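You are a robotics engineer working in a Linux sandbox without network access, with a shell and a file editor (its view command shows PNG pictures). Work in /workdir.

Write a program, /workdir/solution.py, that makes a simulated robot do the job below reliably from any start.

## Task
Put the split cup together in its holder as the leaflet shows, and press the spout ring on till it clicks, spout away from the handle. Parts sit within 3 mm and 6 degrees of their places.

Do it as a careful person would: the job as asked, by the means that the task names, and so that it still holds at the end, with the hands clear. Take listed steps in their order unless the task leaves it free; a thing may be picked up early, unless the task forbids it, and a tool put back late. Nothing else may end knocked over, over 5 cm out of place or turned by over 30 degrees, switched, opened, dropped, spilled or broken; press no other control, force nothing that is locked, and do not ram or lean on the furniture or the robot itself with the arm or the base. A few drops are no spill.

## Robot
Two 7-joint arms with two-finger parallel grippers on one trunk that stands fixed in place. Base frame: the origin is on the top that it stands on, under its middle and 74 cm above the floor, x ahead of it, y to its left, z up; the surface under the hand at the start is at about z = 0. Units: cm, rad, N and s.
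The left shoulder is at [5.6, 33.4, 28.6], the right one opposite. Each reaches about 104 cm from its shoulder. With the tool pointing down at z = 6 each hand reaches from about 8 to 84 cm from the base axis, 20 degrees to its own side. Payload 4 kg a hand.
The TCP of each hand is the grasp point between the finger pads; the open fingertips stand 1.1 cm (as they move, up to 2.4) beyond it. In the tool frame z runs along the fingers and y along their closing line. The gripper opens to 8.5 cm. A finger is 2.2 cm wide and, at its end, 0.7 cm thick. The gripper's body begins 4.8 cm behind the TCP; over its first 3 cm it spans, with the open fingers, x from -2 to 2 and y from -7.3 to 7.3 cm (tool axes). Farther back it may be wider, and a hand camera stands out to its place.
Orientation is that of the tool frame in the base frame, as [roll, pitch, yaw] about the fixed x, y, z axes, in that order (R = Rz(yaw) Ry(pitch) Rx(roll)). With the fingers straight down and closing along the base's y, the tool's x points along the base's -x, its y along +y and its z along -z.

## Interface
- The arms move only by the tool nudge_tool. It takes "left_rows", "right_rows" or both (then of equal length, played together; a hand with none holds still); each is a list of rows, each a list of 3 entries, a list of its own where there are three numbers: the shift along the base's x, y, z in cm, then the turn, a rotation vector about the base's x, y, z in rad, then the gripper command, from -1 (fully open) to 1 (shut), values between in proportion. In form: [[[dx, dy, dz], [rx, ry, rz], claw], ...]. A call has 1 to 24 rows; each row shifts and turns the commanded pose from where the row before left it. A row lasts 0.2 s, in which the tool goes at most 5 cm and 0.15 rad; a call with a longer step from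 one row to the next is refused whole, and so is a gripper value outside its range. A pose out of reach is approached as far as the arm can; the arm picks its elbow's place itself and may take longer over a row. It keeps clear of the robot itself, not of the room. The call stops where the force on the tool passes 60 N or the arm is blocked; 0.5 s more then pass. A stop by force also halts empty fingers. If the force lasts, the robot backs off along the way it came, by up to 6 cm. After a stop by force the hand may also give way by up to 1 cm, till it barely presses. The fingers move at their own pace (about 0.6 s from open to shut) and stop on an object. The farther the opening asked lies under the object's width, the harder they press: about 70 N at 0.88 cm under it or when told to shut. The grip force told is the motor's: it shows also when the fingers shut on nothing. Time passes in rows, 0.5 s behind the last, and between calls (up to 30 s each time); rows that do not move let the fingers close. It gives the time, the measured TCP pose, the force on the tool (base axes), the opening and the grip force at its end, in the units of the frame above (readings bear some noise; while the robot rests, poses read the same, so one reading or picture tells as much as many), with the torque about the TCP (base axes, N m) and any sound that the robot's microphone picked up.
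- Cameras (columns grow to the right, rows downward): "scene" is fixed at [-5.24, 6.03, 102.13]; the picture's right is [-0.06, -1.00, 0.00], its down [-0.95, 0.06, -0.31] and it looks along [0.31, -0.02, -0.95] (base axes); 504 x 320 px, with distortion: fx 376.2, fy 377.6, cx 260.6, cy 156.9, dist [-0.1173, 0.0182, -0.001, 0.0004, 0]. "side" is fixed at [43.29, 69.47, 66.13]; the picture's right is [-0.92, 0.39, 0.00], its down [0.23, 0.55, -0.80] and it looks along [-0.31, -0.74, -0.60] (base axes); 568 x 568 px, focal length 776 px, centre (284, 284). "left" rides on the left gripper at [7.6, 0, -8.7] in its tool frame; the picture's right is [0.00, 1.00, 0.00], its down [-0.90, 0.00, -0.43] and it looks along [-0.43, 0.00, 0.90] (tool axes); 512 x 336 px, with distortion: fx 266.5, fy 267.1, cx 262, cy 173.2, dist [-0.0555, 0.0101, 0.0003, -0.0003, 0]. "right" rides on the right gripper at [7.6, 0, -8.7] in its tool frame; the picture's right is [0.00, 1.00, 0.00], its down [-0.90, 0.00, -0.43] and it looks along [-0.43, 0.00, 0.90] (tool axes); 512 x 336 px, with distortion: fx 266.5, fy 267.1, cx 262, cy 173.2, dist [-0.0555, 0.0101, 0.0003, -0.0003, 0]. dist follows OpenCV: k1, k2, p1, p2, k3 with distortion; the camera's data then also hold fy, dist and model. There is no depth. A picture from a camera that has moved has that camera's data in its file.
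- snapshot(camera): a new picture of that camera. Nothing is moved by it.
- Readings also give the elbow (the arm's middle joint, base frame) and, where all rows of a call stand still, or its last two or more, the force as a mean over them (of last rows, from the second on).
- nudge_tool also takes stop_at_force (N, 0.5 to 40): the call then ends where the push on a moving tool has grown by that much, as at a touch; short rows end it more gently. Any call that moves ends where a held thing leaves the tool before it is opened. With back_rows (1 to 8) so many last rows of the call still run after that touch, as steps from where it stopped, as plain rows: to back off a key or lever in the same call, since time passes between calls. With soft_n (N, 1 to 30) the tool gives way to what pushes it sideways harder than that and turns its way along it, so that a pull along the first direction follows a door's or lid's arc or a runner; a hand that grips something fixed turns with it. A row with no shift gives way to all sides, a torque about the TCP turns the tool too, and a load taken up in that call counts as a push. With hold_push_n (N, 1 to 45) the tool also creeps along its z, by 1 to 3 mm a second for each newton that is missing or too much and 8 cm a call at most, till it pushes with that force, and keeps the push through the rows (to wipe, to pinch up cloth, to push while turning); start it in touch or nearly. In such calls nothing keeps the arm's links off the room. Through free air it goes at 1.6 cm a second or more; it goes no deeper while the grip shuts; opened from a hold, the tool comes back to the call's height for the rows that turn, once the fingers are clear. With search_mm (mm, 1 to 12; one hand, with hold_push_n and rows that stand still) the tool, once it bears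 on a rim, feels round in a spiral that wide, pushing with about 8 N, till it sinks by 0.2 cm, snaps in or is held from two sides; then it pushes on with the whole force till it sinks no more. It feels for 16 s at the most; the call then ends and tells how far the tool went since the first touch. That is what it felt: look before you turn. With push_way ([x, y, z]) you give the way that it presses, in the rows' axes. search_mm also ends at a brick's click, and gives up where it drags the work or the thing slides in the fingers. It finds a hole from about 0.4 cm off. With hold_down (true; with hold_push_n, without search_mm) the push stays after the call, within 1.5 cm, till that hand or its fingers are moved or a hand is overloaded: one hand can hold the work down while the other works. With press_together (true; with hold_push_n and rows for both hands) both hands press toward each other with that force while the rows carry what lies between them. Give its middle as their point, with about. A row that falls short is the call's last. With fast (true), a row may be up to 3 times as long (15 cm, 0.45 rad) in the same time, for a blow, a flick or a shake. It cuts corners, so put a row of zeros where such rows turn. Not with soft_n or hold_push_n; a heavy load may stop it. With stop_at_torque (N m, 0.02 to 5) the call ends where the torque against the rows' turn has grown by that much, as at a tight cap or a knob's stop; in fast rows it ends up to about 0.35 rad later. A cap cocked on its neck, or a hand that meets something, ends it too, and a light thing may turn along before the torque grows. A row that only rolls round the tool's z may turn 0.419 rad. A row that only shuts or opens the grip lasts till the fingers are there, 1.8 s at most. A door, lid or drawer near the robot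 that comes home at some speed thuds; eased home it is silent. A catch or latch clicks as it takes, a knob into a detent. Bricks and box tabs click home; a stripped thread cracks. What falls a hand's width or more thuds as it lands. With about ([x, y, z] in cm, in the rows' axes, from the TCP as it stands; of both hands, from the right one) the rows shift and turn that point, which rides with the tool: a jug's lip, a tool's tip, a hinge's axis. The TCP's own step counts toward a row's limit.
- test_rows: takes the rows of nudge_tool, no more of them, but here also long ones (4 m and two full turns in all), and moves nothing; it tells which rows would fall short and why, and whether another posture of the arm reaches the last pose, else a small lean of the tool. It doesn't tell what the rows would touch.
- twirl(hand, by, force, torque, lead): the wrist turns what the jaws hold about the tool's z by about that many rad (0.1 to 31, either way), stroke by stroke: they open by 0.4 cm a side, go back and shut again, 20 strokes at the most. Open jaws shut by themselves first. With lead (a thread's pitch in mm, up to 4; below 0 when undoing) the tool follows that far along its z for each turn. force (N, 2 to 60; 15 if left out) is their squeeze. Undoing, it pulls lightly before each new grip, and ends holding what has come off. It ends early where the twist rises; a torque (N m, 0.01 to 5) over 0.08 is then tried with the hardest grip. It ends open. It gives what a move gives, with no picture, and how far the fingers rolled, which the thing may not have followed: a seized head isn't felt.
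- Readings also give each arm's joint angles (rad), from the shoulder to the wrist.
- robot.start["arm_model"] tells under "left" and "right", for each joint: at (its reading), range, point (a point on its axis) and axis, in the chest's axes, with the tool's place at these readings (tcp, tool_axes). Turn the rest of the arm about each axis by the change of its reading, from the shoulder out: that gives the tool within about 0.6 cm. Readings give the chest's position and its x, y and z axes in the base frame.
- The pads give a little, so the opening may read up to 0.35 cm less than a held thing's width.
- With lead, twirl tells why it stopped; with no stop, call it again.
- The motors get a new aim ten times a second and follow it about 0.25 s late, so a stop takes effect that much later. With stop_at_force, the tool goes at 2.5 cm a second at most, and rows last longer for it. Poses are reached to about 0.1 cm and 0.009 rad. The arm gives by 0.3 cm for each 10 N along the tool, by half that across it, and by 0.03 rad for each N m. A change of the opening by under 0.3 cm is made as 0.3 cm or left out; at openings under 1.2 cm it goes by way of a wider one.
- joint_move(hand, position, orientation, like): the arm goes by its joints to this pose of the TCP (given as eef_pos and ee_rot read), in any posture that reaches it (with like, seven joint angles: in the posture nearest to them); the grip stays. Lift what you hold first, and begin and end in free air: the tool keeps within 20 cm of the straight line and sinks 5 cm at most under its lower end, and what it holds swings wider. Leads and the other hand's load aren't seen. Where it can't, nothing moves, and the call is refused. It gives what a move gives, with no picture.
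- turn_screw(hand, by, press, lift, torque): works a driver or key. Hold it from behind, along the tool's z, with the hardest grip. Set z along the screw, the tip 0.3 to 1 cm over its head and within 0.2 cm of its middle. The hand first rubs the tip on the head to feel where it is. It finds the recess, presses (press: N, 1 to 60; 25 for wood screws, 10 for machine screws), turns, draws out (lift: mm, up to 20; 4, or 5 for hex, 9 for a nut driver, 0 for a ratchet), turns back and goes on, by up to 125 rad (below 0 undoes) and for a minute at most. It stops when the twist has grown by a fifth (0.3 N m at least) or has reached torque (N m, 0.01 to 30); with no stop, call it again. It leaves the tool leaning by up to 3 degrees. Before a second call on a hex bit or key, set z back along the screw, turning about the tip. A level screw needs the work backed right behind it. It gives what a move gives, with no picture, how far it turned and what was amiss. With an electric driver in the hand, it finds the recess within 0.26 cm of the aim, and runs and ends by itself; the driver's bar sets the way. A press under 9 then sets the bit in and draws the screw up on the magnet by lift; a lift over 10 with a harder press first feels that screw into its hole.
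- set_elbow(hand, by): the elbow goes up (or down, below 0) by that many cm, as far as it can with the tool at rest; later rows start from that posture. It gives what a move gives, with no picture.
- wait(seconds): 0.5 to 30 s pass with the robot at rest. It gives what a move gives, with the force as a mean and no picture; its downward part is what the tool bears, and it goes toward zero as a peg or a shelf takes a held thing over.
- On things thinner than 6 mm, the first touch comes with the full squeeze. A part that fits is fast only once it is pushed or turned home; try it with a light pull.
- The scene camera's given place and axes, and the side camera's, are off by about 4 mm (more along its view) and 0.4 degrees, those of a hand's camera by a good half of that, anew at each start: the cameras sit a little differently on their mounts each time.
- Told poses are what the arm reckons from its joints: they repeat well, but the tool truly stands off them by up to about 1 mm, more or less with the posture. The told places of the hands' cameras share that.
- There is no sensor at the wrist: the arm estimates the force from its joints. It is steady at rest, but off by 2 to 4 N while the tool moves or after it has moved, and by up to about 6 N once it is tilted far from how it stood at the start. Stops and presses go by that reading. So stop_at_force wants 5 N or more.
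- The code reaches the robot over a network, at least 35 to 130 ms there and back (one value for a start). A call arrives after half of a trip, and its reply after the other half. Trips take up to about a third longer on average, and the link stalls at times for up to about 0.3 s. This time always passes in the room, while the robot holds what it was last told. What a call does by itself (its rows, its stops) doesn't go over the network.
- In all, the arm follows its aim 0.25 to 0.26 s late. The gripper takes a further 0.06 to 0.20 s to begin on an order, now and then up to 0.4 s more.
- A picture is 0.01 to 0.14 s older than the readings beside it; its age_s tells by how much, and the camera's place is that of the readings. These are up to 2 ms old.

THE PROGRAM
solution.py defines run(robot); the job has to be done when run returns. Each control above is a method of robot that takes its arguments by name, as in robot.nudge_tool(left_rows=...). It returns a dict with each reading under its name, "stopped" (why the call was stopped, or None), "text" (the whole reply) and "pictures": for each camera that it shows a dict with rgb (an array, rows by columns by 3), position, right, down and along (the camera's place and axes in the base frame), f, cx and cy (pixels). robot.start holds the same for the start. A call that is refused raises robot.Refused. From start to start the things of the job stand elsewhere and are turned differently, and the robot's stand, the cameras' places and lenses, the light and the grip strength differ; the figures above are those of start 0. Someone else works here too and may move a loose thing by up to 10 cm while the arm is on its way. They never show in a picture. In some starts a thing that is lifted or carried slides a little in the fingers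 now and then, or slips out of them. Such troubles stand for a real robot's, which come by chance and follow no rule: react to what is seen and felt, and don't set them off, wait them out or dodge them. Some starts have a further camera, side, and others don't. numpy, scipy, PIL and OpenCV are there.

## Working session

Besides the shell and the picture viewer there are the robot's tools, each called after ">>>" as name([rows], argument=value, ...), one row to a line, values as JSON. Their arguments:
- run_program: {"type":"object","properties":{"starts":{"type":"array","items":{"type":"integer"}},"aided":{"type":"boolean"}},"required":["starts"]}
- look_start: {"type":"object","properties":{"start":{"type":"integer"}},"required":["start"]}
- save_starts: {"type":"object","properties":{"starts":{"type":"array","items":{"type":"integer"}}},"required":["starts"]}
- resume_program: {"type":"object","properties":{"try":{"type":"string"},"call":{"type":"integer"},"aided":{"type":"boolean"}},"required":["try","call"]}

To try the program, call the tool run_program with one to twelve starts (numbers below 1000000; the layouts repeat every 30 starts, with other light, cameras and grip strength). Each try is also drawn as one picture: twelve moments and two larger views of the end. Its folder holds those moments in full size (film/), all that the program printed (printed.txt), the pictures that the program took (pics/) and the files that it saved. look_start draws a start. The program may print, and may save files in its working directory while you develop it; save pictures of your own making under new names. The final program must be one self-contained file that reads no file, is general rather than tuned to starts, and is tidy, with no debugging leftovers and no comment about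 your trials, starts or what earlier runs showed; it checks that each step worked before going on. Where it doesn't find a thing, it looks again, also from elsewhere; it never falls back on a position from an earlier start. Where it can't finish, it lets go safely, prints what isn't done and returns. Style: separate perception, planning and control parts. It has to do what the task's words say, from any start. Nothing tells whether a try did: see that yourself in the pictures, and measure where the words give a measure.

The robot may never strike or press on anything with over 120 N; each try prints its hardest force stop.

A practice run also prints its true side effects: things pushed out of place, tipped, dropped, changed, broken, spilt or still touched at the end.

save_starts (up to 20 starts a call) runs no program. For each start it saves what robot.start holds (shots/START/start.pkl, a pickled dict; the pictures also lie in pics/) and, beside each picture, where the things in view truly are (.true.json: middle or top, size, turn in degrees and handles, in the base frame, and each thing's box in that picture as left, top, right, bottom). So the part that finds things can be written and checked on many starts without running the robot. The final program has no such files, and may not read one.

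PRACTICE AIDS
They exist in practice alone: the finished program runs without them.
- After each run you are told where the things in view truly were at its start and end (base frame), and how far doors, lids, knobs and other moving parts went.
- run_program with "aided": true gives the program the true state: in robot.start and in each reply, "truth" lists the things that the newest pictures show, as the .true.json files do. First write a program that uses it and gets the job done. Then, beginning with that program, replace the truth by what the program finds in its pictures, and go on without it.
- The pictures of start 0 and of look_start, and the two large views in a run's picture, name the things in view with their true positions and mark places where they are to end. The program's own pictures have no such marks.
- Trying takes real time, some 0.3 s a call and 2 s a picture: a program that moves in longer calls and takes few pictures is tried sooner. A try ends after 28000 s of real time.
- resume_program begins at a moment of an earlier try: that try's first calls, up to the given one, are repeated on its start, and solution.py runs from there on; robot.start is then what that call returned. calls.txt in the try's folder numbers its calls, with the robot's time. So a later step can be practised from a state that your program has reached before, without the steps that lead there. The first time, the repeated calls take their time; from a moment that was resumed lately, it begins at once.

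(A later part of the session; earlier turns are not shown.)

```bash
cd /workdir; cat src/f_planning.py
```

```text
# =====================================================================================
# Planning
# =====================================================================================

DOWN = np.diag([-1.0, 1.0, -1.0, 1.0])
WRIST = (0, 0, -31.0)
TWIST_LIMIT, TILT_LIMIT = 2.75, 1.0
CLEAR, ROUTE_ROOM, HIGH = 3.0, 1.5, 32.0
FAR_LOOK, NEAR_LOOK, LIFT, HOVER, BACK_OFF = 10.0, 3.5, 10.0, 12.5, 6.0


def tool_pose(at, yaw, lean=0.0):
    """Fingers down. At yaw 0 the camera is on the -x side; a lean tips the wrist away from it."""
    return pose(at, (0, 0, yaw)) @ pose(turn=(0, lean, 0)) @ DOWN


def backed(tool, by):
    moved = tool.copy()
    moved[:3, 3] -= by * tool[:3, 2]
    return moved


# Where the hands wait, and the joint angles that either arm should have there.
PARKED = {"left": tool_pose((35, 42, 38), np.pi), "right": tool_pose((35, -42, 38), np.pi)}
PARKED_JOINTS = [-0.3, 0.0, 0.0, 1.6, 0.0, 1.5, 0.3]

OTHER = {"left": "right", "right": "left"}
ELBOW_LIMIT = SIDE_LIMIT - 7

# Two rounds of places from which the hand cameras see the whole table.
STATIONS = [[("right", tool_pose((26, -32, 38), np.pi / 2)), ("right", tool_pose((38, -8, 38), np.pi, 0.2)),
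             ("left", tool_pose((26, 28, 38), -np.pi / 2)), ("left", tool_pose((24, 8, 38), np.pi))],
            [("left", tool_pose((42, 22, 38), np.pi, 0.2)), ("left", tool_pose((16, 10, 38), -np.pi / 2)),
             ("right", tool_pose((42, -26, 38), np.pi, 0.2)), ("right", tool_pose((16, -12, 38), np.pi / 2)),
             ("right", tool_pose((30, 0, 38), np.pi / 2))]]


# --- Ways for a hand. ------------------------------------------------------------------

def heading(tool):
    return np.arctan2(-tool[1, 0] - tool[0, 1], tool[1, 1] - tool[0, 0])


def tilt_of(tool):
    return np.arccos(min(1.0, max(-1.0, -tool[2, 2])))


def heading_and_tilt(tool):
    """A tool's orientation as a turn about the vertical after a tilt about a level axis."""
    yaw = heading(tool)
    return yaw, Rotation.from_matrix((upright(0, 0, -yaw) @ tool @ DOWN)[:3, :3]).as_rotvec()


def bearing(side, tool):
    """Direction of the wrist from its arm's shoulder."""
    x, y, _ = apply(tool, WRIST) - SHOULDERS[side]
    return np.arctan2(y, x)


def twist_of(side, tool):
    """About how far the last joint stands from the middle of its range."""
    return wrap(heading(tool) - bearing(side, tool) + np.pi)


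def turn_for(side, start, twist, goal):
    """The change of heading from start to goal that keeps the last joint within its range."""
    return twist_of(side, goal) - twist + wrap(bearing(side, goal) - bearing(side, start))


def strain(side, tool):
    """Zero for a pose that an arm reaches with ease, infinite for one that it can't or that comes too near
    the mast or the other arm, whose upper arm and hand stand upright while it waits."""
    wrist, other = apply(tool, WRIST), OTHER[side]
    reach = np.linalg.norm(wrist - SHOULDERS[side])
    apart = min(np.linalg.norm((wrist - post)[:2]) for post in (SHOULDERS[other], PARKED[other][:3, 3]))
    nearness = max((31 - reach) / 5.5, (reach - 66) / 7, (23 - apart) / 6, (14.5 - np.linalg.norm(wrist[:2])) / 4,
                   (abs(twist_of(side, tool)) - 2) / (TWIST_LIMIT - 2))
    return np.inf if nearness > 1 else max(nearness, 0) ** 2


def effort(side, tool):
    """What it costs an arm, in tilt and strain, to come to a pose along its fingers."""
    tilt = tilt_of(tool)
    if tilt > TILT_LIMIT:
        return np.inf
    return 2 * tilt ** 2 + strain(side, tool) + strain(side, backed(tool, FAR_LOOK))


def between(start, goal, turn=None, step=4.0, swing=0.13):
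    """Poses along a straight move, without the first; turn is the change of heading."""
    (yaw, tilt), (last_yaw, last_tilt) = heading_and_tilt(start), heading_and_tilt(goal)
    turn = wrap(last_yaw - yaw) if turn is None else turn
    shift = goal[:3, 3] - start[:3, 3]
    angle = np.hypot(turn, np.linalg.norm(last_tilt - tilt) * 1.2)
    count = max(1, int(np.ceil(max(np.linalg.norm(shift) / step, angle / swing))))
    return [pose(start[:3, 3] + share * shift, (yaw + share * turn) * UP)
            @ pose(turn=tilt + share * (last_tilt - tilt)) @ DOWN
            for share in np.arange(1, count + 1) / count]


def gap(body, other):
    """Room between two bodies, up to CLEAR."""
    relative = inverse(other.frame) @ body.frame
    return min(other.shape.nearest(apply(relative, body.shape.feelers), CLEAR),
               body.shape.nearest(apply(inverse(relative), other.shape.feelers), CLEAR))


def room_for(load, tool, obstacles):
    """Least room between the obstacles or the table and the load, whose poses are in the tool frame."""
    room = CLEAR
    for carried in load:
        body = Body(carried.shape, tool @ carried.frame)
        corners = apply(body.frame, body.shape.corners)
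        low, high = corners.min(0) - CLEAR, corners.max(0) + CLEAR
        room = min(room, corners[:, 2].min())
        for other in obstacles:
            theirs = apply(other.frame, other.shape.corners)
            if np.all(theirs.min(0) < high) and np.all(theirs.max(0) > low):
                room = min(room, gap(body, other))
    return room


def empty_hand(opening):
    return [Body(gripper(opening), np.eye(4))]


def round_shoulder(side, path, step):
    """The path, bent outward where it would bring the wrist too near its shoulder."""
    offsets = np.array([apply(tool, WRIST) for tool in path]) - SHOULDERS[side]
    least = min(29.0, *np.linalg.norm(offsets[[0, -1]], axis=1))
    lacks = np.sqrt(np.maximum(least ** 2 - offsets[:, 2] ** 2, 0)) - np.linalg.norm(offsets[:, :2], axis=1)
    bent = [shifted(tool, max(lack, 0) * way) for tool, lack, way in zip(path, lacks, unit(offsets * (1, 1, 0)))]
    return [tool for a, b in zip(bent, bent[1:]) for tool in between(a, b, step=step + 0.9, swing=0.145)]


def gate(side, tool):
    """The pose on an arm's own side of the table from which it goes to its parking place by the joints."""
    home = PARKED[side]
    return shifted(home, (np.clip(tool[1, 3] / home[1, 3], 0.35, 1.0) - 1) * home[1, 3] * Y)


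def set_back(wall, load, ends):
    """No height clears a wall, so a way may come as near to it as its ends do."""
    room = min(room_for(load, at_height(tool, 50), [wall]) for tool in ends)
    return wall._replace(frame=wall.frame @ pose(max(0, ROUTE_ROOM + 0.2 - room) * X))


def routes(side, start, twist, goal, load, obstacles, step):
    """Ways, in legs, from start to goal that keep clear of the obstacles: level ones first, then sloping
    ones, then those on which the fingers are set upright."""
    turn = turn_for(side, start, twist, goal)
    obstacles = [set_back(body, load, (start, goal)) if body.shape is WALL else body for body in obstacles]
    obstacles.append(Body(gripper(FULL_OPENING), PARKED[OTHER[side]]))
    ends = min(room_for(load, start, obstacles), room_for(load, goal, obstacles))
    low, high = sorted((start[2, 3], goal[2, 3]))
    heights = [high + rise for rise in (0, 4, 8, 13, 19, 26, 34) if high + rise < 50]
    heights[2:2] = np.arange(high - 6, low - 5, -6)
    tilted = max(tilt_of(start), tilt_of(goal)) > 0.1
    for straighten, height in product((False, True)[:1 + tilted], heights):
        first, last = (at_height(tool, max(height, tool[2, 3])) for tool in (start, goal))
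        a, b = (tool_pose(tool[:3, 3], heading(tool)) if straighten else tool for tool in (first, last))
        across = between(a, b, turn, step)
        across = between(first, a) + across + between(b, last) if straighten else across
        across = round_shoulder(side, [first] + across, step)
        if any(room_for(load, tool, obstacles) < ROUTE_ROOM for tool in [first] + across):
            continue
        rise, fall = (between(a, b, 0, step) if abs(a[2, 3] - b[2, 3]) > 0.01 else []
                      for a, b in ((start, first), (last, goal)))
        if all(room_for(load, tool, obstacles) >= min(ends, 1.0) - 0.3 for tool in rise + fall):
            yield [leg for leg in (rise, across, fall) if leg]


def outward(side, points):
    """How far points lie to an arm's own side."""
    return points[..., 1] * np.sign(SHOULDERS[side][1])


def sure_steps(side, start, elbow, path):
    """For how many steps of a path the elbow stays within its limit, or else a short stretch. It moves
    about as fast as the wrist, but may swing round while the arm is folded tight."""
    wrists = np.array([apply(tool, WRIST) for tool in [start] + path])
    sizes = np.array([gap_between(a, b) for a, b in zip([start] + path, path)]) @ (1, 25)
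    folded = np.linalg.norm(wrists[1:] - SHOULDERS[side], axis=1) < 34
    strides = np.maximum(1.2 * np.linalg.norm(np.diff(wrists, axis=0), axis=1), folded * np.minimum(2.5 * sizes, 7))
    farthest = np.minimum(outward(side, elbow) + np.cumsum(strides), outward(side, wrists[1:]) + 33)
    return max(1, np.argmax(np.append((farthest > ELBOW_LIMIT) & (np.cumsum(sizes) > 1.7), True)))


def way_out(start, load, obstacles, length):
    """Where to go from a tight place: straight up, unless back along the fingers is clearer."""
    ends = shifted(start, length * UP), backed(start, length)
    up, back = (min(room_for(load, tool, obstacles) for tool in between(start, end, 0, 1.0)[2:]) for end in ends)
    return ends[1] if up < min(back, 1.0) - 0.1 and back > 0.2 else ends[0]


def climbs(side, start, load, obstacles):
    """Short straight paths out of a place from which no route leads, those upward and homeward first."""
    ways = unit(np.array([way for way in product((-1, 0, 1), (-1, 0, 1), (0, 1)) if any(way)], float))
    wanted = unit(PARKED[side][:3, 3] - start[:3, 3]) + 2 * (start[2, 3] < HIGH) * UP
    least = min(room_for(load, start, obstacles), 1.0) - 0.3
    for way in sorted(ways, key=lambda way: -way @ wanted):
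        path = between(start, shifted(start, 8 * way), 0, 1.0)
        if all(room_for(load, tool, obstacles) > least for tool in path):
            yield path


# --- Grips. ----------------------------------------------------------------------------

# tool is the tool's pose in the part's frame; width is the part's between the pads. From that
# pose the open fingers feel their way on by up to feel, until they touch what the part lies on.
Grip = namedtuple("Grip", "tool width opening cost feel", defaults=(0.0, 0.0))
LEANS = np.linspace(-0.8, 0.8, 9)
LET_GO = 1.0


def swung(way, axis, angle):
    return Rotation.from_rotvec(angle * axis).apply(way)


def pinches(point, way, across, depth, width, *more):
    """Grips, with the camera on either side, that come along way, close along across and whose
    fingertips reach by depth past the point."""
    grips = []
    for closing in (across, -across):
        tool = pose(point)
        tool[:3, :3] = np.column_stack([np.cross(closing, way), closing, way])
        grips.append(Grip(backed(tool, fingertip(width) - depth), width, *more))
    return grips


def skims(point, down, across, lean, width, opening, cost):
    """Grips of a part lying with the direction down on a top, which the fingertips touch at the point."""
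    way = swung(down, across, lean)
    along_tip = swung(way, across, np.sign(lean) * np.pi / 2) * abs(np.sign(lean))
    slant = 1 / np.cos(lean)
    return pinches(point + 1.1 * along_tip, way, across, -0.45 * slant, width, opening, cost, 0.85 * slant)


def divider_grips(width):
    """Grips that suit the cup, by the edges of the tab, and further ones for moving the divider."""
    final, others = [], []
    for lean in LEANS[4:]:
        final += pinches((0, 0, 8.25 + 0.4 * lean), swung(-UP, Y, lean), Y, 0.55, TAB_WIDTH, 4.2)
    for lean in (0.7, 0.8, 0.9):
        final += skims((0.15, 0, 8.6), X, Y, lean, TAB_WIDTH, 4.2, 0.5)
    for lean in (-0.8, -0.4, 0, 0.4, 0.8):
        others += skims((0.15, 0, 8.9 - 0.4 * abs(lean)), X, Y, lean, TAB_WIDTH, 4.2, 0.5)
        for y in np.array([-1, 1]) * max(2.7, width / 2 - 1.3):
            others += skims((0.15, y, DIVIDER_BODY / 2), X, UP, lean, DIVIDER_BODY, FULL_OPENING, 0.7)
        if width < DIVIDER_BODY:
            for z in (1.5, 3.75, 6.0):
                others += skims((0.15, 0, z), X, Y, lean, width, FULL_OPENING, 0.3)
        for y, z in [(y, z) for y in (-1, 0, 1) for z in (-1, 0, 1) if y or z]:
            point = (0, y * (width / 2 - 0.9), 8.6 if (y, z) == (0, 1) else 3.75 + 2.85 * z)
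            others += pinches(point, swung(unit(-y * Y - z * UP), X, lean), X, 0.7, 0.3, 2.2)
    return final, others


def handle_grips():
    """Grips that suit the rail, across the loop, and further ones for moving the handle."""
    final, others = [], []
    for opening in (4.0, 2.8):
        for lean in LEANS:
            final += pinches((0, 0.7 + 0.6 * abs(lean), 4.2), swung(-UP, X, lean), X, 2.4 - abs(lean),
                             1.45, opening, (4 - opening) / 3)
        for lean in (-0.7, -0.52, -0.35, -0.17, 0):
            others += pinches((0, 1.2, 2.4), swung(-Y, X, lean), X, 1.0, 1.45, opening, (4 - opening) / 3)
    for lean in LEANS:
        others += pinches((0, 0, 3.6), swung(-UP, Y, lean), Y, 1.6 - 0.6 * abs(lean), 4.38, 6.2)
        others += pinches((0, -1.6, 4.0), swung(-UP, X, lean), X, 1.0, 2.2, 3.8, 0.3)
    for lean in LEANS[::2]:
        for across, width in ((Y, 4.38), (UP, HANDLE_TOP)):
            others += skims((0.6, 0, 2.4), X, across, lean, width, width + 1.8, 0.2)
    return final, others


def ring_grips():
    """Grips of the collar's wall."""
    final = []
    for angle in np.linspace(-2.4, 2.4, 13):
        out = swung(Y, UP, angle)
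        for lean in LEANS[1:-1]:
            final += pinches(4.48 * out + (1.8 + 0.7 * abs(lean)) * UP, swung(-UP, out, lean), out, 0.6,
                             0.4, 2.2, 0.3 * abs(angle))
    return final, []


def with_twins(kind, grips):
    return [grip._replace(tool=twin @ grip.tool) for grip in grips for twin in kind.twins]


_GRIPS = {**{kind: divider_grips(DIVIDER_WIDTHS[kind.colour]) for kind in DIVIDERS},
          HANDLE: handle_grips(), RING: ring_grips()}
FINAL_GRIPS = {kind: with_twins(kind, final) for kind, (final, _) in _GRIPS.items()}
ALL_GRIPS = {kind: with_twins(kind, final + others) for kind, (final, others) in _GRIPS.items()}


def centred(held, grip):
    """A part's pose in the tool after the closing fingers have pushed it between them."""
    planned = inverse(grip.tool)
    turn = turn_between(planned, held) * (0, 1, 0)
    shift = apply(held, grip.tool[:3, 3]) * (1, 0, 1)
    return pose(shift, turn) @ planned


# --- Plans: which hand takes which part how, and where to. -----------------------------

Plan = namedtuple("Plan", "cost side part grip goal")


def direct_plans(part, goal):
    """Plans that bring a part to its goal in one grip, rated by the arm's effort alone."""
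    found = []
    for grip in FINAL_GRIPS[part.kind]:
        for side in SHOULDERS:
            cost = grip.cost + effort(side, part.where @ grip.tool)
            if np.isfinite(cost):
                found += [Plan(cost + effort(side, end @ grip.tool), side, part, grip, end)
                          for end in (goal @ twin for twin in part.kind.twins)]
    return [plan for plan in found if np.isfinite(plan.cost)]


def openness(spots, obstacles):
    """How good spots on the table are: with room round them, before the robot and in easy reach of both hands."""
    spots = np.asarray(spots) * (1, 1, 0) + UP
    room = np.min([body.shape.distance(apply(inverse(body.frame), spots)) for body in obstacles], 0)
    reach = np.linalg.norm(spots[:, None, :2] - np.array(list(SHOULDERS.values()))[:, :2], axis=2)
    faults = np.maximum([28 - reach.min(1), reach.max(1) - 55, 8 - spots[:, 0]], 0)
    return np.minimum(room, 11) - (0.4, 0.06, 0.9) @ faults


def free_spots(obstacles, count):
    """(cost, spot) pairs for the most open spots on the table."""
    spots = np.array([(x, y, 0.0) for x in range(14, 54, 2) for y in range(-44, 45, 2)])
    best = best_distinct(zip(openness(spots, obstacles), spots), count, lambda a, b: np.linalg.norm(a - b) < 14)
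    return [(0.5 * (best[0][0] - merit), spot) for merit, spot in best]


def resting_places(scene, part, goal):
    """(cost, pose) pairs for a part on free places of the table; the cost is that of going on from there."""
    places, obstacles = [], scene.bodies(part)
    for cost, (x, y, _) in free_spots(obstacles, 3):
        for down in part.kind.downs:
            for rest in turned(part.kind.shape.resting(down), step=np.pi / 4):
                there = Part(part.kind, ON_TABLE, shifted(rest, (x, y, 0)))
                onward = next(clear_plans(direct_plans(there, goal), obstacles), None)
                places.append((cost + (onward.cost if onward else 10.0), there.where))
    return places


def put_downs(side, part, grip, places):
    """Plans to lay a held part on one of the places, or as near to its attitude as the hand can tilt."""
    found = []
    for cost, rest in places:
        tool = rest @ grip.tool
        excess = max(0.0, tilt_of(tool) - 0.85)
        if excess < 0.8:
            if excess:
                tipped = nudged(tool, np.concatenate([np.zeros(3), excess * unit(turn_onto(tool[:3, 2], -UP))]))
                rest = part.kind.shape.raised(tipped @ inverse(grip.tool), 0)
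                tool = rest @ grip.tool
            lift = max(0.0, -gripper(grip.width).underside(tool)) * UP
            found.append(Plan(cost + 7 * excess + effort(side, tool), side, part, grip, shifted(rest, lift)))
    return [plan for plan in found if np.isfinite(plan.cost)]


def staging_plans(part, places):
    """Plans that bring a part to a place from which it can be taken anew."""
    found = []
    for grip in ALL_GRIPS[part.kind]:
        for side in SHOULDERS:
            cost = grip.cost + effort(side, part.where @ grip.tool)
            if np.isfinite(cost):
                best = sorted(put_downs(side, part, grip, places), key=lambda plan: plan.cost)[:4]
                found += [plan._replace(cost=plan.cost + cost) for plan in best]
    return found


def can_be_taken(part, obstacles):
    return any(min(effort(side, part.where @ grip.tool) for side in SHOULDERS) < 2
               and pick_cost(part, grip, obstacles, 0.6) < np.inf for grip in ALL_GRIPS[part.kind])


def slides(part, obstacles):
    """(cost, shift) pairs that bring a part to where a grip has room, or at least toward the open."""
    shape, lengths, found = part.kind.shape, np.arange(1.5, 16, 1.5), []
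    middle, lifted = apply(part.where, shape.middle), shifted(part.where, 0.6 * UP)
    for way in revolve([(1, 0)], np.arange(24) * np.pi / 12):
        shifts = lengths[:, None] * way
        gaps = [min(gap(Body(shape, shifted(lifted, shift)), other) for other in obstacles) for shift in shifts]
        squeeze = np.maximum.accumulate(np.maximum(np.negative(gaps), 0))
        gains = openness(middle + shifts, obstacles) - openness([middle], obstacles)
        costs = np.where(squeeze < 0.75, 5 * squeeze + 0.15 * lengths - gains, np.inf)
        found += [(costs[n], gains[n], shifts[n]) for n in np.argsort(costs)[::2] if np.isfinite(costs[n])]
    rated = []
    for cost, gain, shift in sorted(found, key=lambda row: row[0])[:30]:
        freed = can_be_taken(Part(part.kind, ON_TABLE, shifted(part.where, shift)), obstacles)
        if freed or gain > 0.5:
            rated.append((cost + 4 * (not freed), shift))
    return sorted(rated, key=lambda pair: pair[0])[:8]


def drag_plans(part, obstacles):
    """Plans to pull a part that no grip reaches into the open, with shut fingertips pressed on its top."""
    shape, back, ways = part.kind.shape, inverse(part.where), slides(part, obstacles)
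    middle, found = apply(part.where, shape.middle), []
    for offset in np.array([(x, y, 0) for x in (-2, 0, 2) for y in (-2, 0, 2)]):
        above = middle + offset + 20 * UP
        depth = shape.first_hit(apply(back, above), apply(back, [above - UP]))[0]
        for yaw, lean in product(np.arange(12) * np.pi / 6, (0, -0.45, 0.45)) if np.isfinite(depth) else []:
            tool = backed(tool_pose(above - (depth - 0.7 - 1.1 * abs(lean)) * UP, yaw, lean), fingertip(0))
            grip = Grip(back @ tool, 0.0, 0.0, 0.3 * np.linalg.norm(offset))
            for side, (cost, shift) in product(SHOULDERS, ways):
                cost += grip.cost + effort(side, tool) + strain(side, shifted(tool, shift))
                found.append(Plan(cost, side, part, grip, shifted(part.where, shift)))
    return [plan for plan in found if np.isfinite(plan.cost)]


def pick_cost(part, grip, obstacles, least=0.25):
    """What it costs, in tight room and poor sight, to take a part with this grip."""
    tool, room = part.where @ grip.tool, CLEAR
    for by in (0, NEAR_LOOK / 2, NEAR_LOOK, FAR_LOOK):
        room = min(room, room_for(empty_hand(grip.opening), backed(tool, by), obstacles))
        if room < least:
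            return np.inf
    alike = [apply(inverse(tool), body.frame[:3, 3]) for body in obstacles if body.colour == part.kind.colour]
    blends = any(-5 < x < 0 and abs(y) < 3 for x, y, _ in alike)
    return 2 * max(0, 1.3 - room) + 0.5 * blends


def has_room_to_end(plan, obstacles):
    """A drag needs room all along its way; a part held by its very edge may be let go a little high."""
    grip = plan.grip
    end = shifted(plan.goal @ grip.tool, (0.3 + grip.feel / 2) * UP)
    tools = [end, backed(end, BACK_OFF)] if grip.width else between(plan.part.where @ grip.tool, end, step=1.5)
    return all(room_for(empty_hand(grip.width + LET_GO), tool, obstacles) > 0.1 for tool in tools)


def has_way_on(plan, obstacles):
    """Whether a route leads from where a part is lifted to over its goal."""
    shape, grip = plan.part.kind.shape, plan.grip
    lifted, over = shifted(plan.part.where @ grip.tool, LIFT * UP), shape.raised(plan.goal, HOVER) @ grip.tool
    load = empty_hand(grip.width) + [Body(shape, inverse(grip.tool))]
    return not grip.width or any(routes(plan.side, lifted, twist_of(plan.side, lifted), over, load, obstacles, 3.0))


def clear_plans(candidates, bodies, tried=()):
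    """The plans that have room at both ends, the best first; tried lists the (side, tool pose) of earlier picks."""
    queue = sorted((plan.cost, n, False, plan) for n, plan in enumerate(candidates))
    picks = {}
    while queue:
        cost, n, checked, plan = heapq.heappop(queue)
        obstacles = [body for body in bodies if body.frame is not plan.part.where]
        if checked:
            if has_way_on(plan, obstacles):
                yield plan._replace(cost=cost)
            continue
        key = plan.part, id(plan.grip)
        if key not in picks:
            picks[key] = pick_cost(plan.part, plan.grip, obstacles)
        if np.isfinite(picks[key]) and has_room_to_end(plan, obstacles):
            tool = plan.part.where @ plan.grip.tool
            repeats = sum(side == plan.side and are_close(tool, other, 3, 0.3) for side, other in tried)
            if repeats < 3:
                heapq.heappush(queue, (cost + picks[key] + 1.5 * repeats, n, True, plan))


def plan_paths(plan, start, twist):
    """The legs of a plan in outline, for asking the arm whether it reaches along them."""
    pick, put = plan.part.where @ plan.grip.tool, plan.goal @ plan.grip.tool
    look, level = backed(pick, FAR_LOOK), plan.part.kind.shape.raised(plan.goal, HOVER + 2) @ plan.grip.tool
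    lifted, high = at_height(pick, level[2, 3]), at_height(look, max(look[2, 3], start[2, 3] - 12))

    def across(a, twist, b):
        return round_shoulder(plan.side, [a] + between(a, b, turn_for(plan.side, a, twist, b)), 4.0)

    return [across(start, twist, high), [look, pick, lifted],
            across(lifted, twist_of(plan.side, lifted), level), [put]]


# --- Poses for looking and pressing. ---------------------------------------------------

def over_cup(side, cup, twist):
    """A pose from which the hand's camera sees the cup and its holder from close by."""
    tool = tool_pose(apply(cup, (0, 0, 20)), 0)
    return tool_pose(tool[:3, 3], bearing(side, tool) + np.pi + twist)


def round_point(point, obstacles):
    """(side, tool pose) pairs from which the hand cameras see a point on the table from three sides."""
    stations = []
    for yaw in (0, 2.1, 4.2):
        tools = [(abs(skew) + (height - back) / 10, upright(*point[:2], yaw + skew) @ tool_pose((-back, 0, height), 0))
                 for skew in (0, 0.6, -0.6) for height in (22, 30) for back in (8, 0)]
        rated = sorted(((cost + 2 * strain(side, tool), side, tool) for cost, tool in tools for side in SHOULDERS),
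                       key=lambda row: row[0])
        stations += islice(((side, tool) for cost, side, tool in rated if np.isfinite(cost)
                            and room_for(empty_hand(FULL_OPENING), tool, obstacles) > 2), 1)
    return sorted(stations, key=lambda station: (station[0], twist_of(*station)))


def press_poses(scene, ring):
    """(side, tool pose in the cup) pairs with a fingertip on the collar at either side, the best first."""
    height = RING_RESTS + RING_TOP + fingertip(FULL_OPENING)
    tools = [tool_pose((0, 0, height), yaw + skew) for yaw in (np.pi / 2, -np.pi / 2) for skew in (0, 0.6, -0.6)]
    rated = [(strain(side, scene.cup @ tool) + 0.5 * abs(tool[0, 0]), side, tool)
             for side in SHOULDERS for tool in tools
             if room_for(empty_hand(FULL_OPENING), scene.cup @ tool, scene.bodies(ring)) > 0.3]
    return [(side, tool) for cost, side, tool in sorted(rated, key=lambda row: row[0]) if np.isfinite(cost)]
```

```bash
cd /workdir; cat src/h_job.py
```

```text
# =====================================================================================
# The job
# =====================================================================================

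# Where to try a part that does not go into its guide, beside the place that the pictures give.
ENTRY_OFFSETS = [(0, 0), (0, 0), (0.15, 0), (-0.15, 0), (0, 0.15), (0, -0.15), (0.15, 0.15), (-0.15, -0.15),
                 (0.15, -0.15), (-0.15, 0.15), (0.3, 0), (-0.3, 0), (0, 0.3), (0, -0.3)]
ATTEMPTS, MOST_PRESS = 8, 51.0


class Job:
    """done counts the leaflet's steps that are finished; plan is the one being carried out.

    tried lists the picks of the present step, searched the points where its parts were looked for.
    """

    def __init__(self, robot):
        self.link = Link(robot)
        self.hands = {side: Hand(self.link, side) for side in SHOULDERS}
        self.scene = Scene()
        self.done, self.plan, self.tried, self.searched = 0, None, [], []

    @property
    def kind(self):
        return STEPS[self.done][0]

    @property
    def goal(self):
        return self.scene.cup @ STEPS[self.done][1]

    # --- Looking. ----------------------------------------------------------------------

    def park(self, hand):
        if gap_between(hand.aim, PARKED[hand.side])[0] < 1 and not hand.is_wound:
            return
        if not hand.is_flipped:
            with suppress(Trouble):
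                hand.travel(gate(hand.side, hand.aim), self.scene.bodies())
        if hand.aim[2, 3] < 37: log("PARKFAIL", hand.is_flipped)  # DEV
        hand.climb(self.scene.bodies())
        hand.go_home()

    def take(self, side):
        """The hand of this side in an easy posture, with the other one out of its way."""
        for hand in sorted(self.hands.values(), key=lambda hand: hand.side == side):
            if hand.side != side or hand.is_wound:
                self.park(hand)
        return self.hands[side]

    def overview(self):
        """A view of the whole table with both arms out of the way."""
        for hand in self.hands.values():
            self.park(hand)
        return View(self.link.picture("scene"))

    def look_from(self, stations):
        """(hand, view) pairs from those of the stations that can be reached."""
        looks = []
        for side, tool in stations:
            with suppress(Trouble):
                hand = self.take(side)
                hand.set_opening(FULL_OPENING)
                hand.travel(tool, self.scene.bodies())
                looks.append((hand, hand.look()))
        log("LOOKS", len(looks), "of", len(stations))  # DEV
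        return looks

    def get_bearings(self):
        """Find the leaflet and the cup, calibrate both hand cameras on the cup, then find the parts."""
        scene = self.scene
        for hand in self.hands.values():
            hand.move(at_height(hand.aim, max(hand.aim[2, 3], PARKED[hand.side][2, 3])))
        overview, looks = self.overview(), []
        for stations in STATIONS:
            looks += self.look_from(stations)
            views = [view for _, view in looks]
            scene.leaflet = find_leaflet([overview] + views)
            scene.cup = find_cup(views, scene.bodies(HOLDER, CUP))
            if scene.leaflet is not None and scene.cup is not None:
                break
        if scene.cup is None:
            raise Trouble("the cup was not found")
        for side in SHOULDERS:
            looks += self.calibrate(side)
        scene.find_parts([view.correct(hand.mount) for hand, view in looks])
        log("SCENE", [(p.kind.name, None if p.where is None else vec(p.where)[[0, 1, 5]]) for p in scene.parts])  # DEV

    def calibrate(self, side):
        hand, looks = self.hands[side], []
        for twists in ((-1.5, 0, 1.5), (2.2, 0.7, -0.7, -2.2)):
            looks += self.look_from([(side, over_cup(side, self.scene.cup, twist)) for twist in twists])
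            found = calibrate([view for _, view in looks], self.scene.cup, self.scene.bodies(HOLDER, CUP))
            if found:
                hand.cup, hand.mount = found
                self.scene.cup = hand.cup
                log("CAL", side, vec(hand.cup), vec(hand.mount))  # DEV
                return looks
        raise Trouble(f"the {side} camera could not be calibrated on the cup")

    def locate(self, part, point, views=()):
        """Look for a lost part round a point from close by; False if it is not there."""
        views = [view for _, view in self.look_from(round_point(point, self.scene.bodies()))] + list(views)
        at_cup = part.kind is self.kind and np.linalg.norm((point - self.goal[:3, 3])[:2]) < 8
        return bool(views) and self.scene.find_lost(part, views, point, self.goal if at_cup else None)

    def search(self, part, views):
        """Look for a lost part wherever its colour shows; points that were tried twice come last."""
        points = traces([self.overview()] + views, part.kind.colour, self.scene.bodies(), part.near)
        points.sort(key=lambda point: sum(np.linalg.norm(point - other) < 4 for other in self.searched) // 2)
        log("TRACES", part.kind.name, np.round(points, 1).tolist(), part.near)  # DEV
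        for point in points[:3] + [self.goal[:3, 3]]:
            self.searched.append(point)
            if self.locate(part, point, views):
                return

    def survey(self):
        """Look over the table anew, and from elsewhere if a part of the kind that is next is not found."""
        scene, views = self.scene, []
        for stations in STATIONS:
            views += [view for _, view in self.look_from(stations)]
            if not views:
                continue
            scene.find_parts(views)
            for part in scene.loose():
                if part.where is None:
                    self.search(part, views)
            log("SCENE", [(p.kind.name, None if p.where is None else vec(p.where)[[0, 1, 5]]) for p in self.scene.parts])  # DEV
            if all(part.where is not None for part in scene.loose(self.kind)):
                return

    # --- Taking a part. ----------------------------------------------------------------

    def reachable(self, candidates):
        """The best of the plans that has room and that its arm can follow, or None."""
        for plan in islice(clear_plans(candidates, self.scene.bodies(), self.tried), 30):
            hand = self.take(plan.side)
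            if (hand.can_follow(plan_paths(plan, hand.aim, hand.twist))
                    and hand.route_to(backed(plan.part.where @ plan.grip.tool, FAR_LOOK), self.scene.bodies())):
                log("PLAN", plan.side, round(plan.cost, 2), plan.part.kind.name, vec(plan.part.where), "grip", plan.grip.width, plan.grip.opening, round(plan.grip.feel, 1), "tilt", round(tilt_of(plan.part.where @ plan.grip.tool), 2), round(tilt_of(plan.goal @ plan.grip.tool), 2), "to", apply(plan.goal, plan.part.kind.shape.middle).round(1))  # DEV
                return plan
        return None

    def choose(self):
        """A plan for the next part and the action that carries it out. Fallen dividers go before racked ones."""
        scene, goal = self.scene, self.goal
        known = [part for part in scene.loose(self.kind) if part.where is not None]
        ways = [(self.put_in, lambda part: direct_plans(part, goal)),
                (self.put_aside, lambda part: staging_plans(part, resting_places(scene, part, goal))),
                (self.drag, lambda part: drag_plans(part, scene.bodies(part)) if part.play is not IN_RACK else [])]
        for racked, (action, plans_for) in product((False, True), ways):
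            plan = self.reachable([plan for part in known if (part.play is IN_RACK) == racked
                                   for plan in plans_for(part)])
            if plan:
                return plan, action
        raise Trouble(f"no hand can take the {self.kind.name}" if known else f"no {self.kind.name} is in sight")

    def close_in(self, plan):
        """Bring the open hand to the part, looking twice; False if the plan no longer fits."""
        hand, part, grip = self.hands[plan.side], plan.part, plan.grip
        hand.set_opening(grip.opening)
        hand.travel(backed(part.where @ grip.tool, FAR_LOOK), self.scene.bodies())
        for next_distance, search in ((NEAR_LOOK, True), (0.0, False)):
            expected = part.where
            if not self.scene.follow_part(part, hand.look(), search):
                raise Trouble(f"the {part.kind.name} is not where it was")
            room = np.isfinite(pick_cost(part, grip, self.scene.bodies(part), 0.05))
            if not (room and are_close(part.where, expected, 1.0, 0.15)):
                hand.reach(backed(expected @ grip.tool, FAR_LOOK))
                return False
            hand.reach(backed(part.where @ grip.tool, next_distance), 1.0, stop_at_force=12)
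        hand.settle(part.where @ grip.tool, within=0.08, tries=2)
        return True

    def pick(self, plan):
        hand, part, grip = self.hands[plan.side], plan.part, plan.grip
        if grip.feel and hand.move(backed(hand.aim, -grip.feel), 0.08, stop_at_force=6):
            hand.move(backed(hand.aim, fingertip(grip.width) - fingertip(grip.opening)), 0.1)
        hand.set_opening(0)
        log("GRIP", vec(inverse(part.where @ grip.tool) @ hand.tool), hand.opening, hand.force)  # DEV
        if abs(hand.opening - grip.width) > 0.3:
            hand.set_opening(grip.opening)
            raise Trouble(f"the fingers did not close on the {part.kind.name} as they should")
        hand.part, hand.held = part, centred(inverse(hand.tool) @ part.where, grip)
        part.lose()
        hand.withdraw(LIFT, self.scene.bodies())

    # --- Putting a part down or in. ----------------------------------------------------

    def let_go(self, hand):
        part, hand.part = hand.part, None
        part.where = hand.tool @ hand.held
        hand.set_opening(hand.opening + LET_GO)
        hand.reach(backed(hand.aim, BACK_OFF), 1.5)

    def set_down(self, hand, goal):
        """Lower the held part to the table until it touches, and let it go there."""
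        tool = goal @ inverse(hand.held)
        hand.travel(shifted(tool, 4 * UP), self.scene.bodies())
        if not hand.move(shifted(tool, 1.0 * UP), 0.3, stop_at_force=8):
            hand.move(shifted(tool, -1.5 * UP), 0.1, stop_at_force=6)
        self.let_go(hand)

    def find_again(self, part, frame):
        if not self.locate(part, apply(frame, part.kind.shape.middle)):
            raise Trouble(f"the {part.kind.name} is not seen where it was left")

    def put_aside(self, plan):
        """Lay the part on a free place, to take it anew from there."""
        self.pick(plan)
        self.set_down(self.hands[plan.side], plan.goal)
        self.find_again(plan.part, plan.goal)

    def drag(self, plan):
        """Pull the part over the table with shut fingertips; it may lag behind them."""
        hand, part = self.hands[plan.side], plan.part
        shift = (plan.goal[:3, 3] - part.where[:3, 3]) * (1, 1, 0)
        if not hand.move(shifted(hand.aim, -2 * UP), 0.1, stop_at_force=6):
            raise Trouble(f"the fingertips did not meet the {part.kind.name}")
        hand.move(shifted(hand.aim, shift), 0.5, hold_push_n=7, push_way=[0, 0, -1])
        hand.aim, part.where = hand.tool, plan.goal
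        hand.withdraw(8, self.scene.bodies(part))
        self.find_again(part, shifted(plan.goal, -0.35 * shift))

    def take_aim(self, hand):
        """Look at the held part over the cup; gives the cup's pose as seen from here."""
        kind = hand.part.kind
        cup, held, in_place, seen = self.scene.sight_held(hand.look(), hand.cup, kind, hand.held, hand.opening)
        if not in_place:
            raise Trouble("the cup is not seen in its place")
        if not seen:
            raise Trouble(f"the {kind.name} is not seen in the fingers")
        hand.held = held
        return cup

    def insert(self, hand, goal):
        """Lower the held part into its guide toward the goal, a pose in the cup; gives the height left.
        A part that is seen to have slid in the fingers is lifted and lined up anew."""
        kind = hand.part.kind
        bottom = kind.shape.underside(goal)

        def tool_at(z, offset=(0, 0)):
            return cup @ shifted(goal, (*offset, z - bottom)) @ inverse(hand.held)

        def height():
            return kind.shape.underside(inverse(cup) @ hand.tool @ hand.held)

        cup = hand.cup
        hand.travel(tool_at(HOVER), self.scene.bodies())
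        cup = self.take_aim(hand)
        hand.reach(tool_at(CUP_RIM + 1.0), 1.5)
        cup = self.take_aim(hand)
        for offset in ENTRY_OFFSETS:
            for _ in range(3):
                lined_up = tool_at(kind.entry + 0.3, offset)
                hand.move(lined_up, 0.5, stop_at_force=8)
                cup = self.take_aim(hand)
                if are_close(lined_up, tool_at(kind.entry + 0.3, offset), 0.35, 0.04):
                    break
                log("RELINE")  # DEV
                hand.reach(shifted(hand.aim, 1.0 * UP), 0.5)
                hand.reach(tool_at(CUP_RIM + 1.0), 0.5)
            else:
                raise Trouble(f"the {kind.name} does not stay put in the fingers")
            hand.settle(tool_at(kind.entry + 0.25, offset), apply(hand.held, kind.shape.middle))
            log("OFF", vec(inverse(cup) @ hand.tool @ hand.held))  # DEV
            hand.move(shifted(hand.aim, (kind.guided - 0.35 - kind.entry - 0.25) * UP), 0.12, stop_at_force=8)
            log("ENTRY", kind.name, offset, round(height(), 2), "in" if height() < kind.guided else "BLOCK")  # DEV
            if height() < kind.guided:
                break
        else:
            raise Trouble(f"the {kind.name} does not enter")
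        if height() > bottom + 1:
            if not hand.move(tool_at(bottom + 0.7, np.divide(offset, 2)), 0.5, stop_at_force=12):
                hand.move(tool_at(bottom - 0.5, np.divide(offset, 2)), 0.1, stop_at_force=7)
        log("DOWN", vec(inverse(cup) @ hand.tool @ hand.held))  # DEV
        return height() - bottom

    def put_in(self, plan):
        """Put the part in its place and see that it is there. No guide sets the ring's turn, so that is measured."""
        hand, part = self.hands[plan.side], plan.part
        goal = inverse(self.scene.cup) @ plan.goal
        self.pick(plan)
        short = self.insert(hand, goal)
        self.let_go(hand)
        if part.kind is not RING and short < 0.5 and self.scene.sight_placed(part, hand.look(), hand.cup @ goal):
            part.where = plan.goal
        else:
            self.find_again(part, plan.goal)

    def over_ring(self, ring):
        """Bring a hand over the ring; gives it and the pose in which both fingertips meet the collar."""
        for side, tool in press_poses(self.scene, ring):
            hand = self.take(side)
            hand.set_opening(FULL_OPENING)
            above = shifted(hand.cup @ tool, 4 * UP)
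            if hand.route_to(above, self.scene.bodies()):
                hand.travel(above, self.scene.bodies())
                offset = self.scene.sight_ring(ring, hand.look(), hand.cup @ STEPS[-1][1])
                if offset is None:
                    raise Trouble("the ring is not seen on the cup")
                return hand, shifted(hand.cup @ tool, offset)
        raise Trouble("no hand can reach over the ring")

    def press_ring(self, ring):
        """Press until the ring clicks. The fingers are fully open, since only at their stop are they stiff."""
        hand, tool = self.over_ring(ring)
        hand.reach(shifted(tool, 0.8 * UP), 1.0, stop_at_force=12)
        hand.settle(shifted(tool, 0.8 * UP), within=0.06, tries=3)
        hand.move(shifted(hand.aim, -1.6 * UP), 0.1, stop_at_force=6)
        touch = hand.tool[2, 3]
        for _ in range(12):
            if self.link.snapped or hand.force[2] > MOST_PRESS or hand.tool[2, 3] < touch - 0.5:
                break
            hand.reach(shifted(hand.aim, -0.22 * UP))
        hand.reach(shifted(tool, 6 * UP), 1.0)
        if not self.link.snapped:
            raise Trouble("the ring did not click")
        ring.where = at_height(self.goal, RING_HOME)
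        if not self.scene.sight_placed(ring, hand.look(), ring.where):
            print("The ring clicked, but is not clearly seen on the cup.")

    # --- The whole. --------------------------------------------------------------------

    def do_step(self):
        """Bring a part of the next kind to its goal, by way of the table if one grip will not do."""
        for _ in range(ATTEMPTS):
            for part in self.scene.loose(self.kind):
                if part.where is not None and part.kind.apart(part.where, self.goal) < 0.6:
                    if part.kind is RING:
                        self.press_ring(part)
                    else:
                        part.where = self.goal
                    part.placed = True
                    return
            self.plan, action = self.choose()
            self.tried.append((self.plan.side, self.plan.part.where @ self.plan.grip.tool))
            if self.close_in(self.plan):
                action(self.plan)
        raise Trouble(f"the {self.kind.name} does not come to its place")

    def empty(self, hand):
        """Lay what a hand holds on a free place of the table, or else on whatever is under it."""
        grip = Grip(inverse(hand.held), hand.opening, hand.opening)
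        plans = put_downs(hand.side, hand.part, grip, resting_places(self.scene, hand.part, self.goal))
        for plan in sorted(plans, key=lambda plan: plan.cost)[:10]:
            if hand.route_to(shifted(plan.goal @ grip.tool, 4 * UP), self.scene.bodies()):
                with suppress(Trouble):
                    self.set_down(hand, plan.goal)
                break
        if hand.part is not None:
            hand.move(at_height(hand.aim, 0), 0.3, stop_at_force=7)
            self.let_go(hand)

    def back_out(self):
        """After a trouble, get both hands free and empty."""
        for hand in self.hands.values():
            with suppress(Trouble):
                if hand.aim[2, 3] < 25:
                    hand.withdraw(LIFT, self.scene.bodies())
            with suppress(Trouble):
                if hand.part is not None:
                    self.empty(hand)
        if self.plan is not None:
            self.plan.part.lose(self.hands[self.plan.side].aim[:3, 3])
        self.plan = None

    def persist(self, action, look_again=None):
        """Try an action until it works. A picture that cannot be evaluated counts as a trouble, too."""
        for attempt in range(ATTEMPTS):
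            try:
                if attempt and look_again:
                    look_again()
                return action()
            except (Trouble, ValueError, cv2.error) as trouble:
                print(f"Trouble: {trouble}.")
                log("TROUBLE", trouble)  # DEV
                self.back_out()
        raise Trouble(f"{ATTEMPTS} attempts failed")

    def assemble(self):
        self.persist(self.get_bearings)
        while self.done < len(STEPS):
            self.link.snapped = False
            self.persist(self.do_step, self.survey)
            self.done, self.plan, self.tried, self.searched = self.done + 1, None, [], []

    def finish(self):
        """Leave the hands open and clear, and say how far the job got."""
        self.back_out()
        for hand in self.hands.values():
            with suppress(Trouble):
                self.park(hand)
        left = [kind.name for kind, _ in STEPS[self.done:]]
        print("Not in place: " + ", ".join(left) + "." if left else "The cup is assembled.")


def run(robot):
    job = Job(robot)
    try:
        job.assemble()
    except Exception as error:
        print(f"Stopped: {error}.")
        log("STOPPED", __import__("traceback").format_exc())  # DEV
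    job.finish()
```

```bash
cd /workdir; cat src/g_control.py; cat dev/t25.py; cat dev/t9.py; cat dev/lg.sh; cat dev/build.sh
```

```text
# =====================================================================================
# Control
# =====================================================================================


class Trouble(Exception):
    """A step did not go as planned; the job looks again and tries anew."""


class Link:
    """The robot and its latest readings."""

    def __init__(self, robot):
        self.robot, self.readings = robot, dict(robot.start)
        self.snapped = False

    def call(self, name, **arguments):
        try:
            reply = getattr(self.robot, name)(**arguments)
        except self.robot.Refused as refusal:
            raise Trouble(f"{name} was refused: {refusal}")
        self.readings.update(reply)
        self.snapped |= any(line.startswith("heard") and ("snap" in line or "click" in line)
                            for line in reply.get("text", "").splitlines())
        return reply

    def picture(self, camera):
        return self.call("snapshot", camera=camera)["pictures"][camera]


class Hand:
    """One arm with its gripper and camera.

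    aim is the commanded pose of the tool, part what the hand holds and held that part's pose in
    the tool. mount corrects the camera's told place; cup is the cup's pose as this hand sees it.
    """

    def __init__(self, link, side):
        self.link, self.side = link, side
        self.claw = 1 - 2 * min(self.opening / FULL_OPENING, 1.0)
        self.aim, self.mount, self.cup = self.tool, np.eye(4), None
        self.part = self.held = None

    def _read(self, name):
        return np.array(self.link.readings[f"{self.side}_{name}"], float)

    @property
    def tool(self):
        return pose(self._read("eef_pos"), Rotation.from_euler("xyz", self._read("ee_rot")).as_rotvec())

    @property
    def opening(self):
        return float(self._read("width"))

    @property
    def force(self):
        return self._read("force")

    @property
    def elbow(self):
        return self._read("elbow")

    @property
    def twist(self):
        joint = self._read("joint angles")[6] * (1 if self.side == "right" else -1)
        return joint + wrap(twist_of(self.side, self.tool) - joint)

    @property
    def is_flipped(self):
        """The forearm may roll over while the hand is in line with it; the last joint is then half a turn off."""
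        return abs(self._read("joint angles")[4]) > 2.0

    @property
    def is_wound(self):
        """While the upper arm stands upright, the joints that roll it drift against each other."""
        return self.is_flipped or abs(self._read("joint angles")[2]) > 1.0

    @property
    def load(self):
        """The hand and what it holds, in the tool frame."""
        return empty_hand(self.opening) + ([Body(self.part.kind.shape, self.held)] if self.part else [])

    def _rows(self, path):
        return [[(b[:3, 3] - a[:3, 3]).tolist(), turn_between(a, b).tolist(), self.claw]
                for a, b in zip([self.aim] + path, path)]

    def can_follow(self, legs):
        """Whether the arm reaches along these paths, one after the other."""
        stride = int(np.ceil(sum(map(len, legs)) / (24 - len(legs))))
        keys = [tool for leg in legs for tool in leg[::-stride][::-1]]
        try:
            reply = self.link.call("test_rows", **{self.side + "_rows": self._rows(keys)})
        except Trouble:
            return False
        return "fall short" not in reply["text"]

    def tuck_elbow(self):
        """The arm picks its elbow's place itself; raising the elbow draws it in from the side."""
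        if outward(self.side, self.elbow) > ELBOW_LIMIT - 14:
            with suppress(Trouble):
                self.link.call("set_elbow", hand=self.side, by=30)
        if outward(self.side, self.elbow) > ELBOW_LIMIT:
            raise Trouble(f"the {self.side} elbow swings too far out")

    def follow(self, path, **options):
        """Go through the poses; gives the reason if the arm stopped early."""
        while path:
            count = sure_steps(self.side, self.aim, self.elbow, path[:24])
            piece, path, elbow = path[:count], path[count:], self.elbow
            reply = self.link.call("nudge_tool", **{self.side + "_rows": self._rows(piece)}, **options)
            stopped = reply["stopped"] or ("out of reach" if "out of reach" in reply["text"] else None)
            self.aim = self.tool if stopped else piece[-1]
            if self.part is not None and self.opening < 0.15:
                name, self.part = self.part.kind.name, None
                raise Trouble(f"the {name} slipped out of the fingers")
            if stopped:
                return stopped
            if outward(self.side, self.elbow - elbow) > 0.3:
                self.tuck_elbow()
        return None

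    def move(self, goal, step=3.0, **options):
        """A straight move. Fingers that only touch a thing may be told that it left them; they go on."""
        stopped = self.follow(between(self.aim, goal, step=step), **options)
        if stopped and "left the tool" in stopped and self.part is None:
            stopped = self.follow(between(self.aim, goal, step=step), **options)
        return stopped

    def reach(self, goal, step=3.0, **options):
        """A straight move that has to arrive."""
        stopped = self.move(goal, step, **options)
        if stopped:
            raise Trouble(f"the {self.side} hand was stopped: {stopped}")

    def settle(self, goal, point=(0, 0, 0), within=0.03, tries=4):
        """Small steps until a point that rides with the tool stands over its place at the goal."""
        for _ in range(tries):
            error = apply(goal, point) - apply(self.tool, point)
            if np.linalg.norm(error[:2]) < within and abs(error[2]) < 0.12:
                break
            self.follow([shifted(self.aim, 0.8 * error)])

    def withdraw(self, length, obstacles):
        self.reach(way_out(self.aim, self.load, obstacles, length), 0.8)

    def route_to(self, goal, obstacles):
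        for legs in routes(self.side, self.aim, self.twist, goal, self.load, obstacles, 3.0 if self.part else 4.0):
            if self.can_follow(legs):
                return sum(legs, [])
        return None

    def travel(self, goal, obstacles):
        """Go round the obstacles to a pose in free air, where any offset left by a contact shows."""
        path = self.route_to(goal, obstacles)
        if path is None:
            raise Trouble(f"the {self.side} hand has no way to {goal[:3, 3].round(1)}")
        stopped = self.follow(path)
        if stopped and not are_close(self.tool, goal, 0.6, 0.05):
            raise Trouble(f"the {self.side} hand did not arrive: {stopped}")
        if not are_close(self.tool, goal, 0.3, 0.02):
            self.aim = self.tool

    def climb(self, obstacles):
        """Get high over the table in short moves, each in a direction that the arm can go."""
        for _ in range(12):
            if self.aim[2, 3] > HIGH and self.aim[0, 3] < PARKED[self.side][0, 3] + 7:
                break
            paths = climbs(self.side, self.aim, self.load, obstacles)
            self.follow(next((path for path in paths if self.can_follow([path])), []), stop_at_force=15)
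        if self.aim[2, 3] < HIGH:
            raise Trouble(f"the {self.side} hand is hemmed in")

    def go_home(self):
        """Go by the joints to the parking place, in the arm's easiest posture; for use high over the table."""
        home = PARKED[self.side]
        for _ in range(8):
            with suppress(Trouble):
                self.link.call("joint_move", hand=self.side, position=home[:3, 3].tolist(), like=PARKED_JOINTS,
                               orientation=Rotation.from_matrix(home[:3, :3]).as_euler("xyz").tolist())
                self.aim = self.tool
                return
            log("REFUSED")  # DEV
            self.move(shifted(self.aim, 0.3 * UP))
        raise Trouble(f"the {self.side} arm finds no way to its parking place")

    def set_opening(self, width):
        claw = float(np.clip(1 - 2 * width / FULL_OPENING, -1, 1))
        if abs(claw - self.claw) > 0.01:
            self.claw = claw
            self.follow([self.aim])

    def look(self):
        return View(self.link.picture(self.side), self.tool, self.opening).correct(self.mount)
from t9 import *
sc=scene_of(6)
ps=sc.parts
ps[0].where=sc.cup@STEPS[0][1]; ps[1].where=sc.cup@STEPS[1][1]
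p=ps[2]; p.where=pose((46.99,43.82,0.14),np.radians([100.06,42.66,-100.06])); p.play=ON_TABLE
goal=sc.cup@STEPS[2][1]
for plan in islice(clear_plans(direct_plans(p,goal),sc.bodies()),12):
    t=time.time(); ok=has_way_on(plan,sc.bodies(p)); print(desc(plan),ok,round(time.time()-t,1))
    if not ok:
        grip=plan.grip; shape=p.kind.shape
        lifted, over = shifted(plan.part.where @ grip.tool, LIFT * UP), shape.raised(plan.goal, HOVER) @ grip.tool
        load = empty_hand(grip.width) + [Body(shape, inverse(grip.tool))]
        turn=turn_for(plan.side,lifted,twist_of(plan.side,lifted),over)
        obs=sc.bodies(p)+[Body(gripper(FULL_OPENING), PARKED[OTHER[plan.side]])]
        for h in (12,21.6,30,40):
            path=between(at_height(lifted,h),at_height(over,max(h,21.6)),turn)
            r=np.array([[room_for(load,t,[o]) for o in obs] for t in path]); print('  ',h,round(turn,2),r.min(0).round(1))
from t7 import *
def scene_of(s):
    T=tr(s); sc=Scene(); sc.leaflet=T['leaflet']; sc.cup=T['cup']; sc.rack=T.get('rack')
    dv=list(T['div'])
    for p in sc.parts:
        if p.kind is HANDLE: p.where=T['handle']
        elif p.kind is RING: p.where=T['ring']
        else:
            k=[i for i,(c,_) in enumerate(dv) if c==p.kind.colour]
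            if k: p.where=dv.pop(k[0])[1]
    return sc
def desc(p): return '%s%.1f/t%.1f,%.1f/w%.1f%s'%(p.side[0],p.cost,tilt_of(p.part.where@p.grip.tool),tilt_of(p.goal@p.grip.tool),p.grip.width,'f' if p.grip.feel else '')
def solve(sc,parts,goal,depth=3):
    out=[]
    for _ in range(depth):
        p=next(clear_plans([q for part in parts for q in direct_plans(part,goal)],sc.bodies()),None)
        if p: out.append(desc(p)); p.part.where=p.goal; p.part.placed=True; return out
        p=next(clear_plans(staging_plans(parts[0],resting_places(sc,parts[0],goal)),sc.bodies()),None)
        if not p:
            p=next(clear_plans(drag_plans(parts[0],sc.bodies(parts[0])),sc.bodies()),None)
            if not p: break
            out.append('DRAG')
        out.append('S'+desc(p)+str(apply(p.goal,p.part.kind.shape.middle).round().astype(int))); k=p.part.kind
        d=min(k.downs,key=lambda d:(p.goal[:3,:3]@unit(d))[2]); fr=nudged(p.goal,np.r_[0,0,0,turn_onto(p.goal[:3,:3]@unit(d),-UP)])
        p.part.where=k.shape.raised(fr,0)
    parts[0].placed=True; parts[0].where=goal
    return out+['NONE']
if __name__=='__main__':
  for s in map(int,sys.argv[1:]):
    sc=scene_of(s); out=[]; t=time.time()
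    for kind,goal in STEPS:
        parts=[p for p in sc.loose(kind) if p.where is not None]
        out.append('>'.join(solve(sc,parts,sc.cup@goal)) if parts else '-')
    print(s,' '.join(out),round(time.time()-t,1),flush=True)
#!/bin/bash
grep -v '^   #' /workdir/runs/$1/log.txt | cut -c1-${2:-230}
#!/bin/bash
# dev build (with hooks) or final build
cd /workdir
if [ "$1" = final ]; then cat src/[a-h]_*.py | grep -v '# DEV$' > solution.py
else cat src/[a-h]_*.py dev/hooks.py $1 > solution.py; fi
python3 -c "import ast;ast.parse(open('/workdir/solution.py').read())" && wc -l solution.py
```

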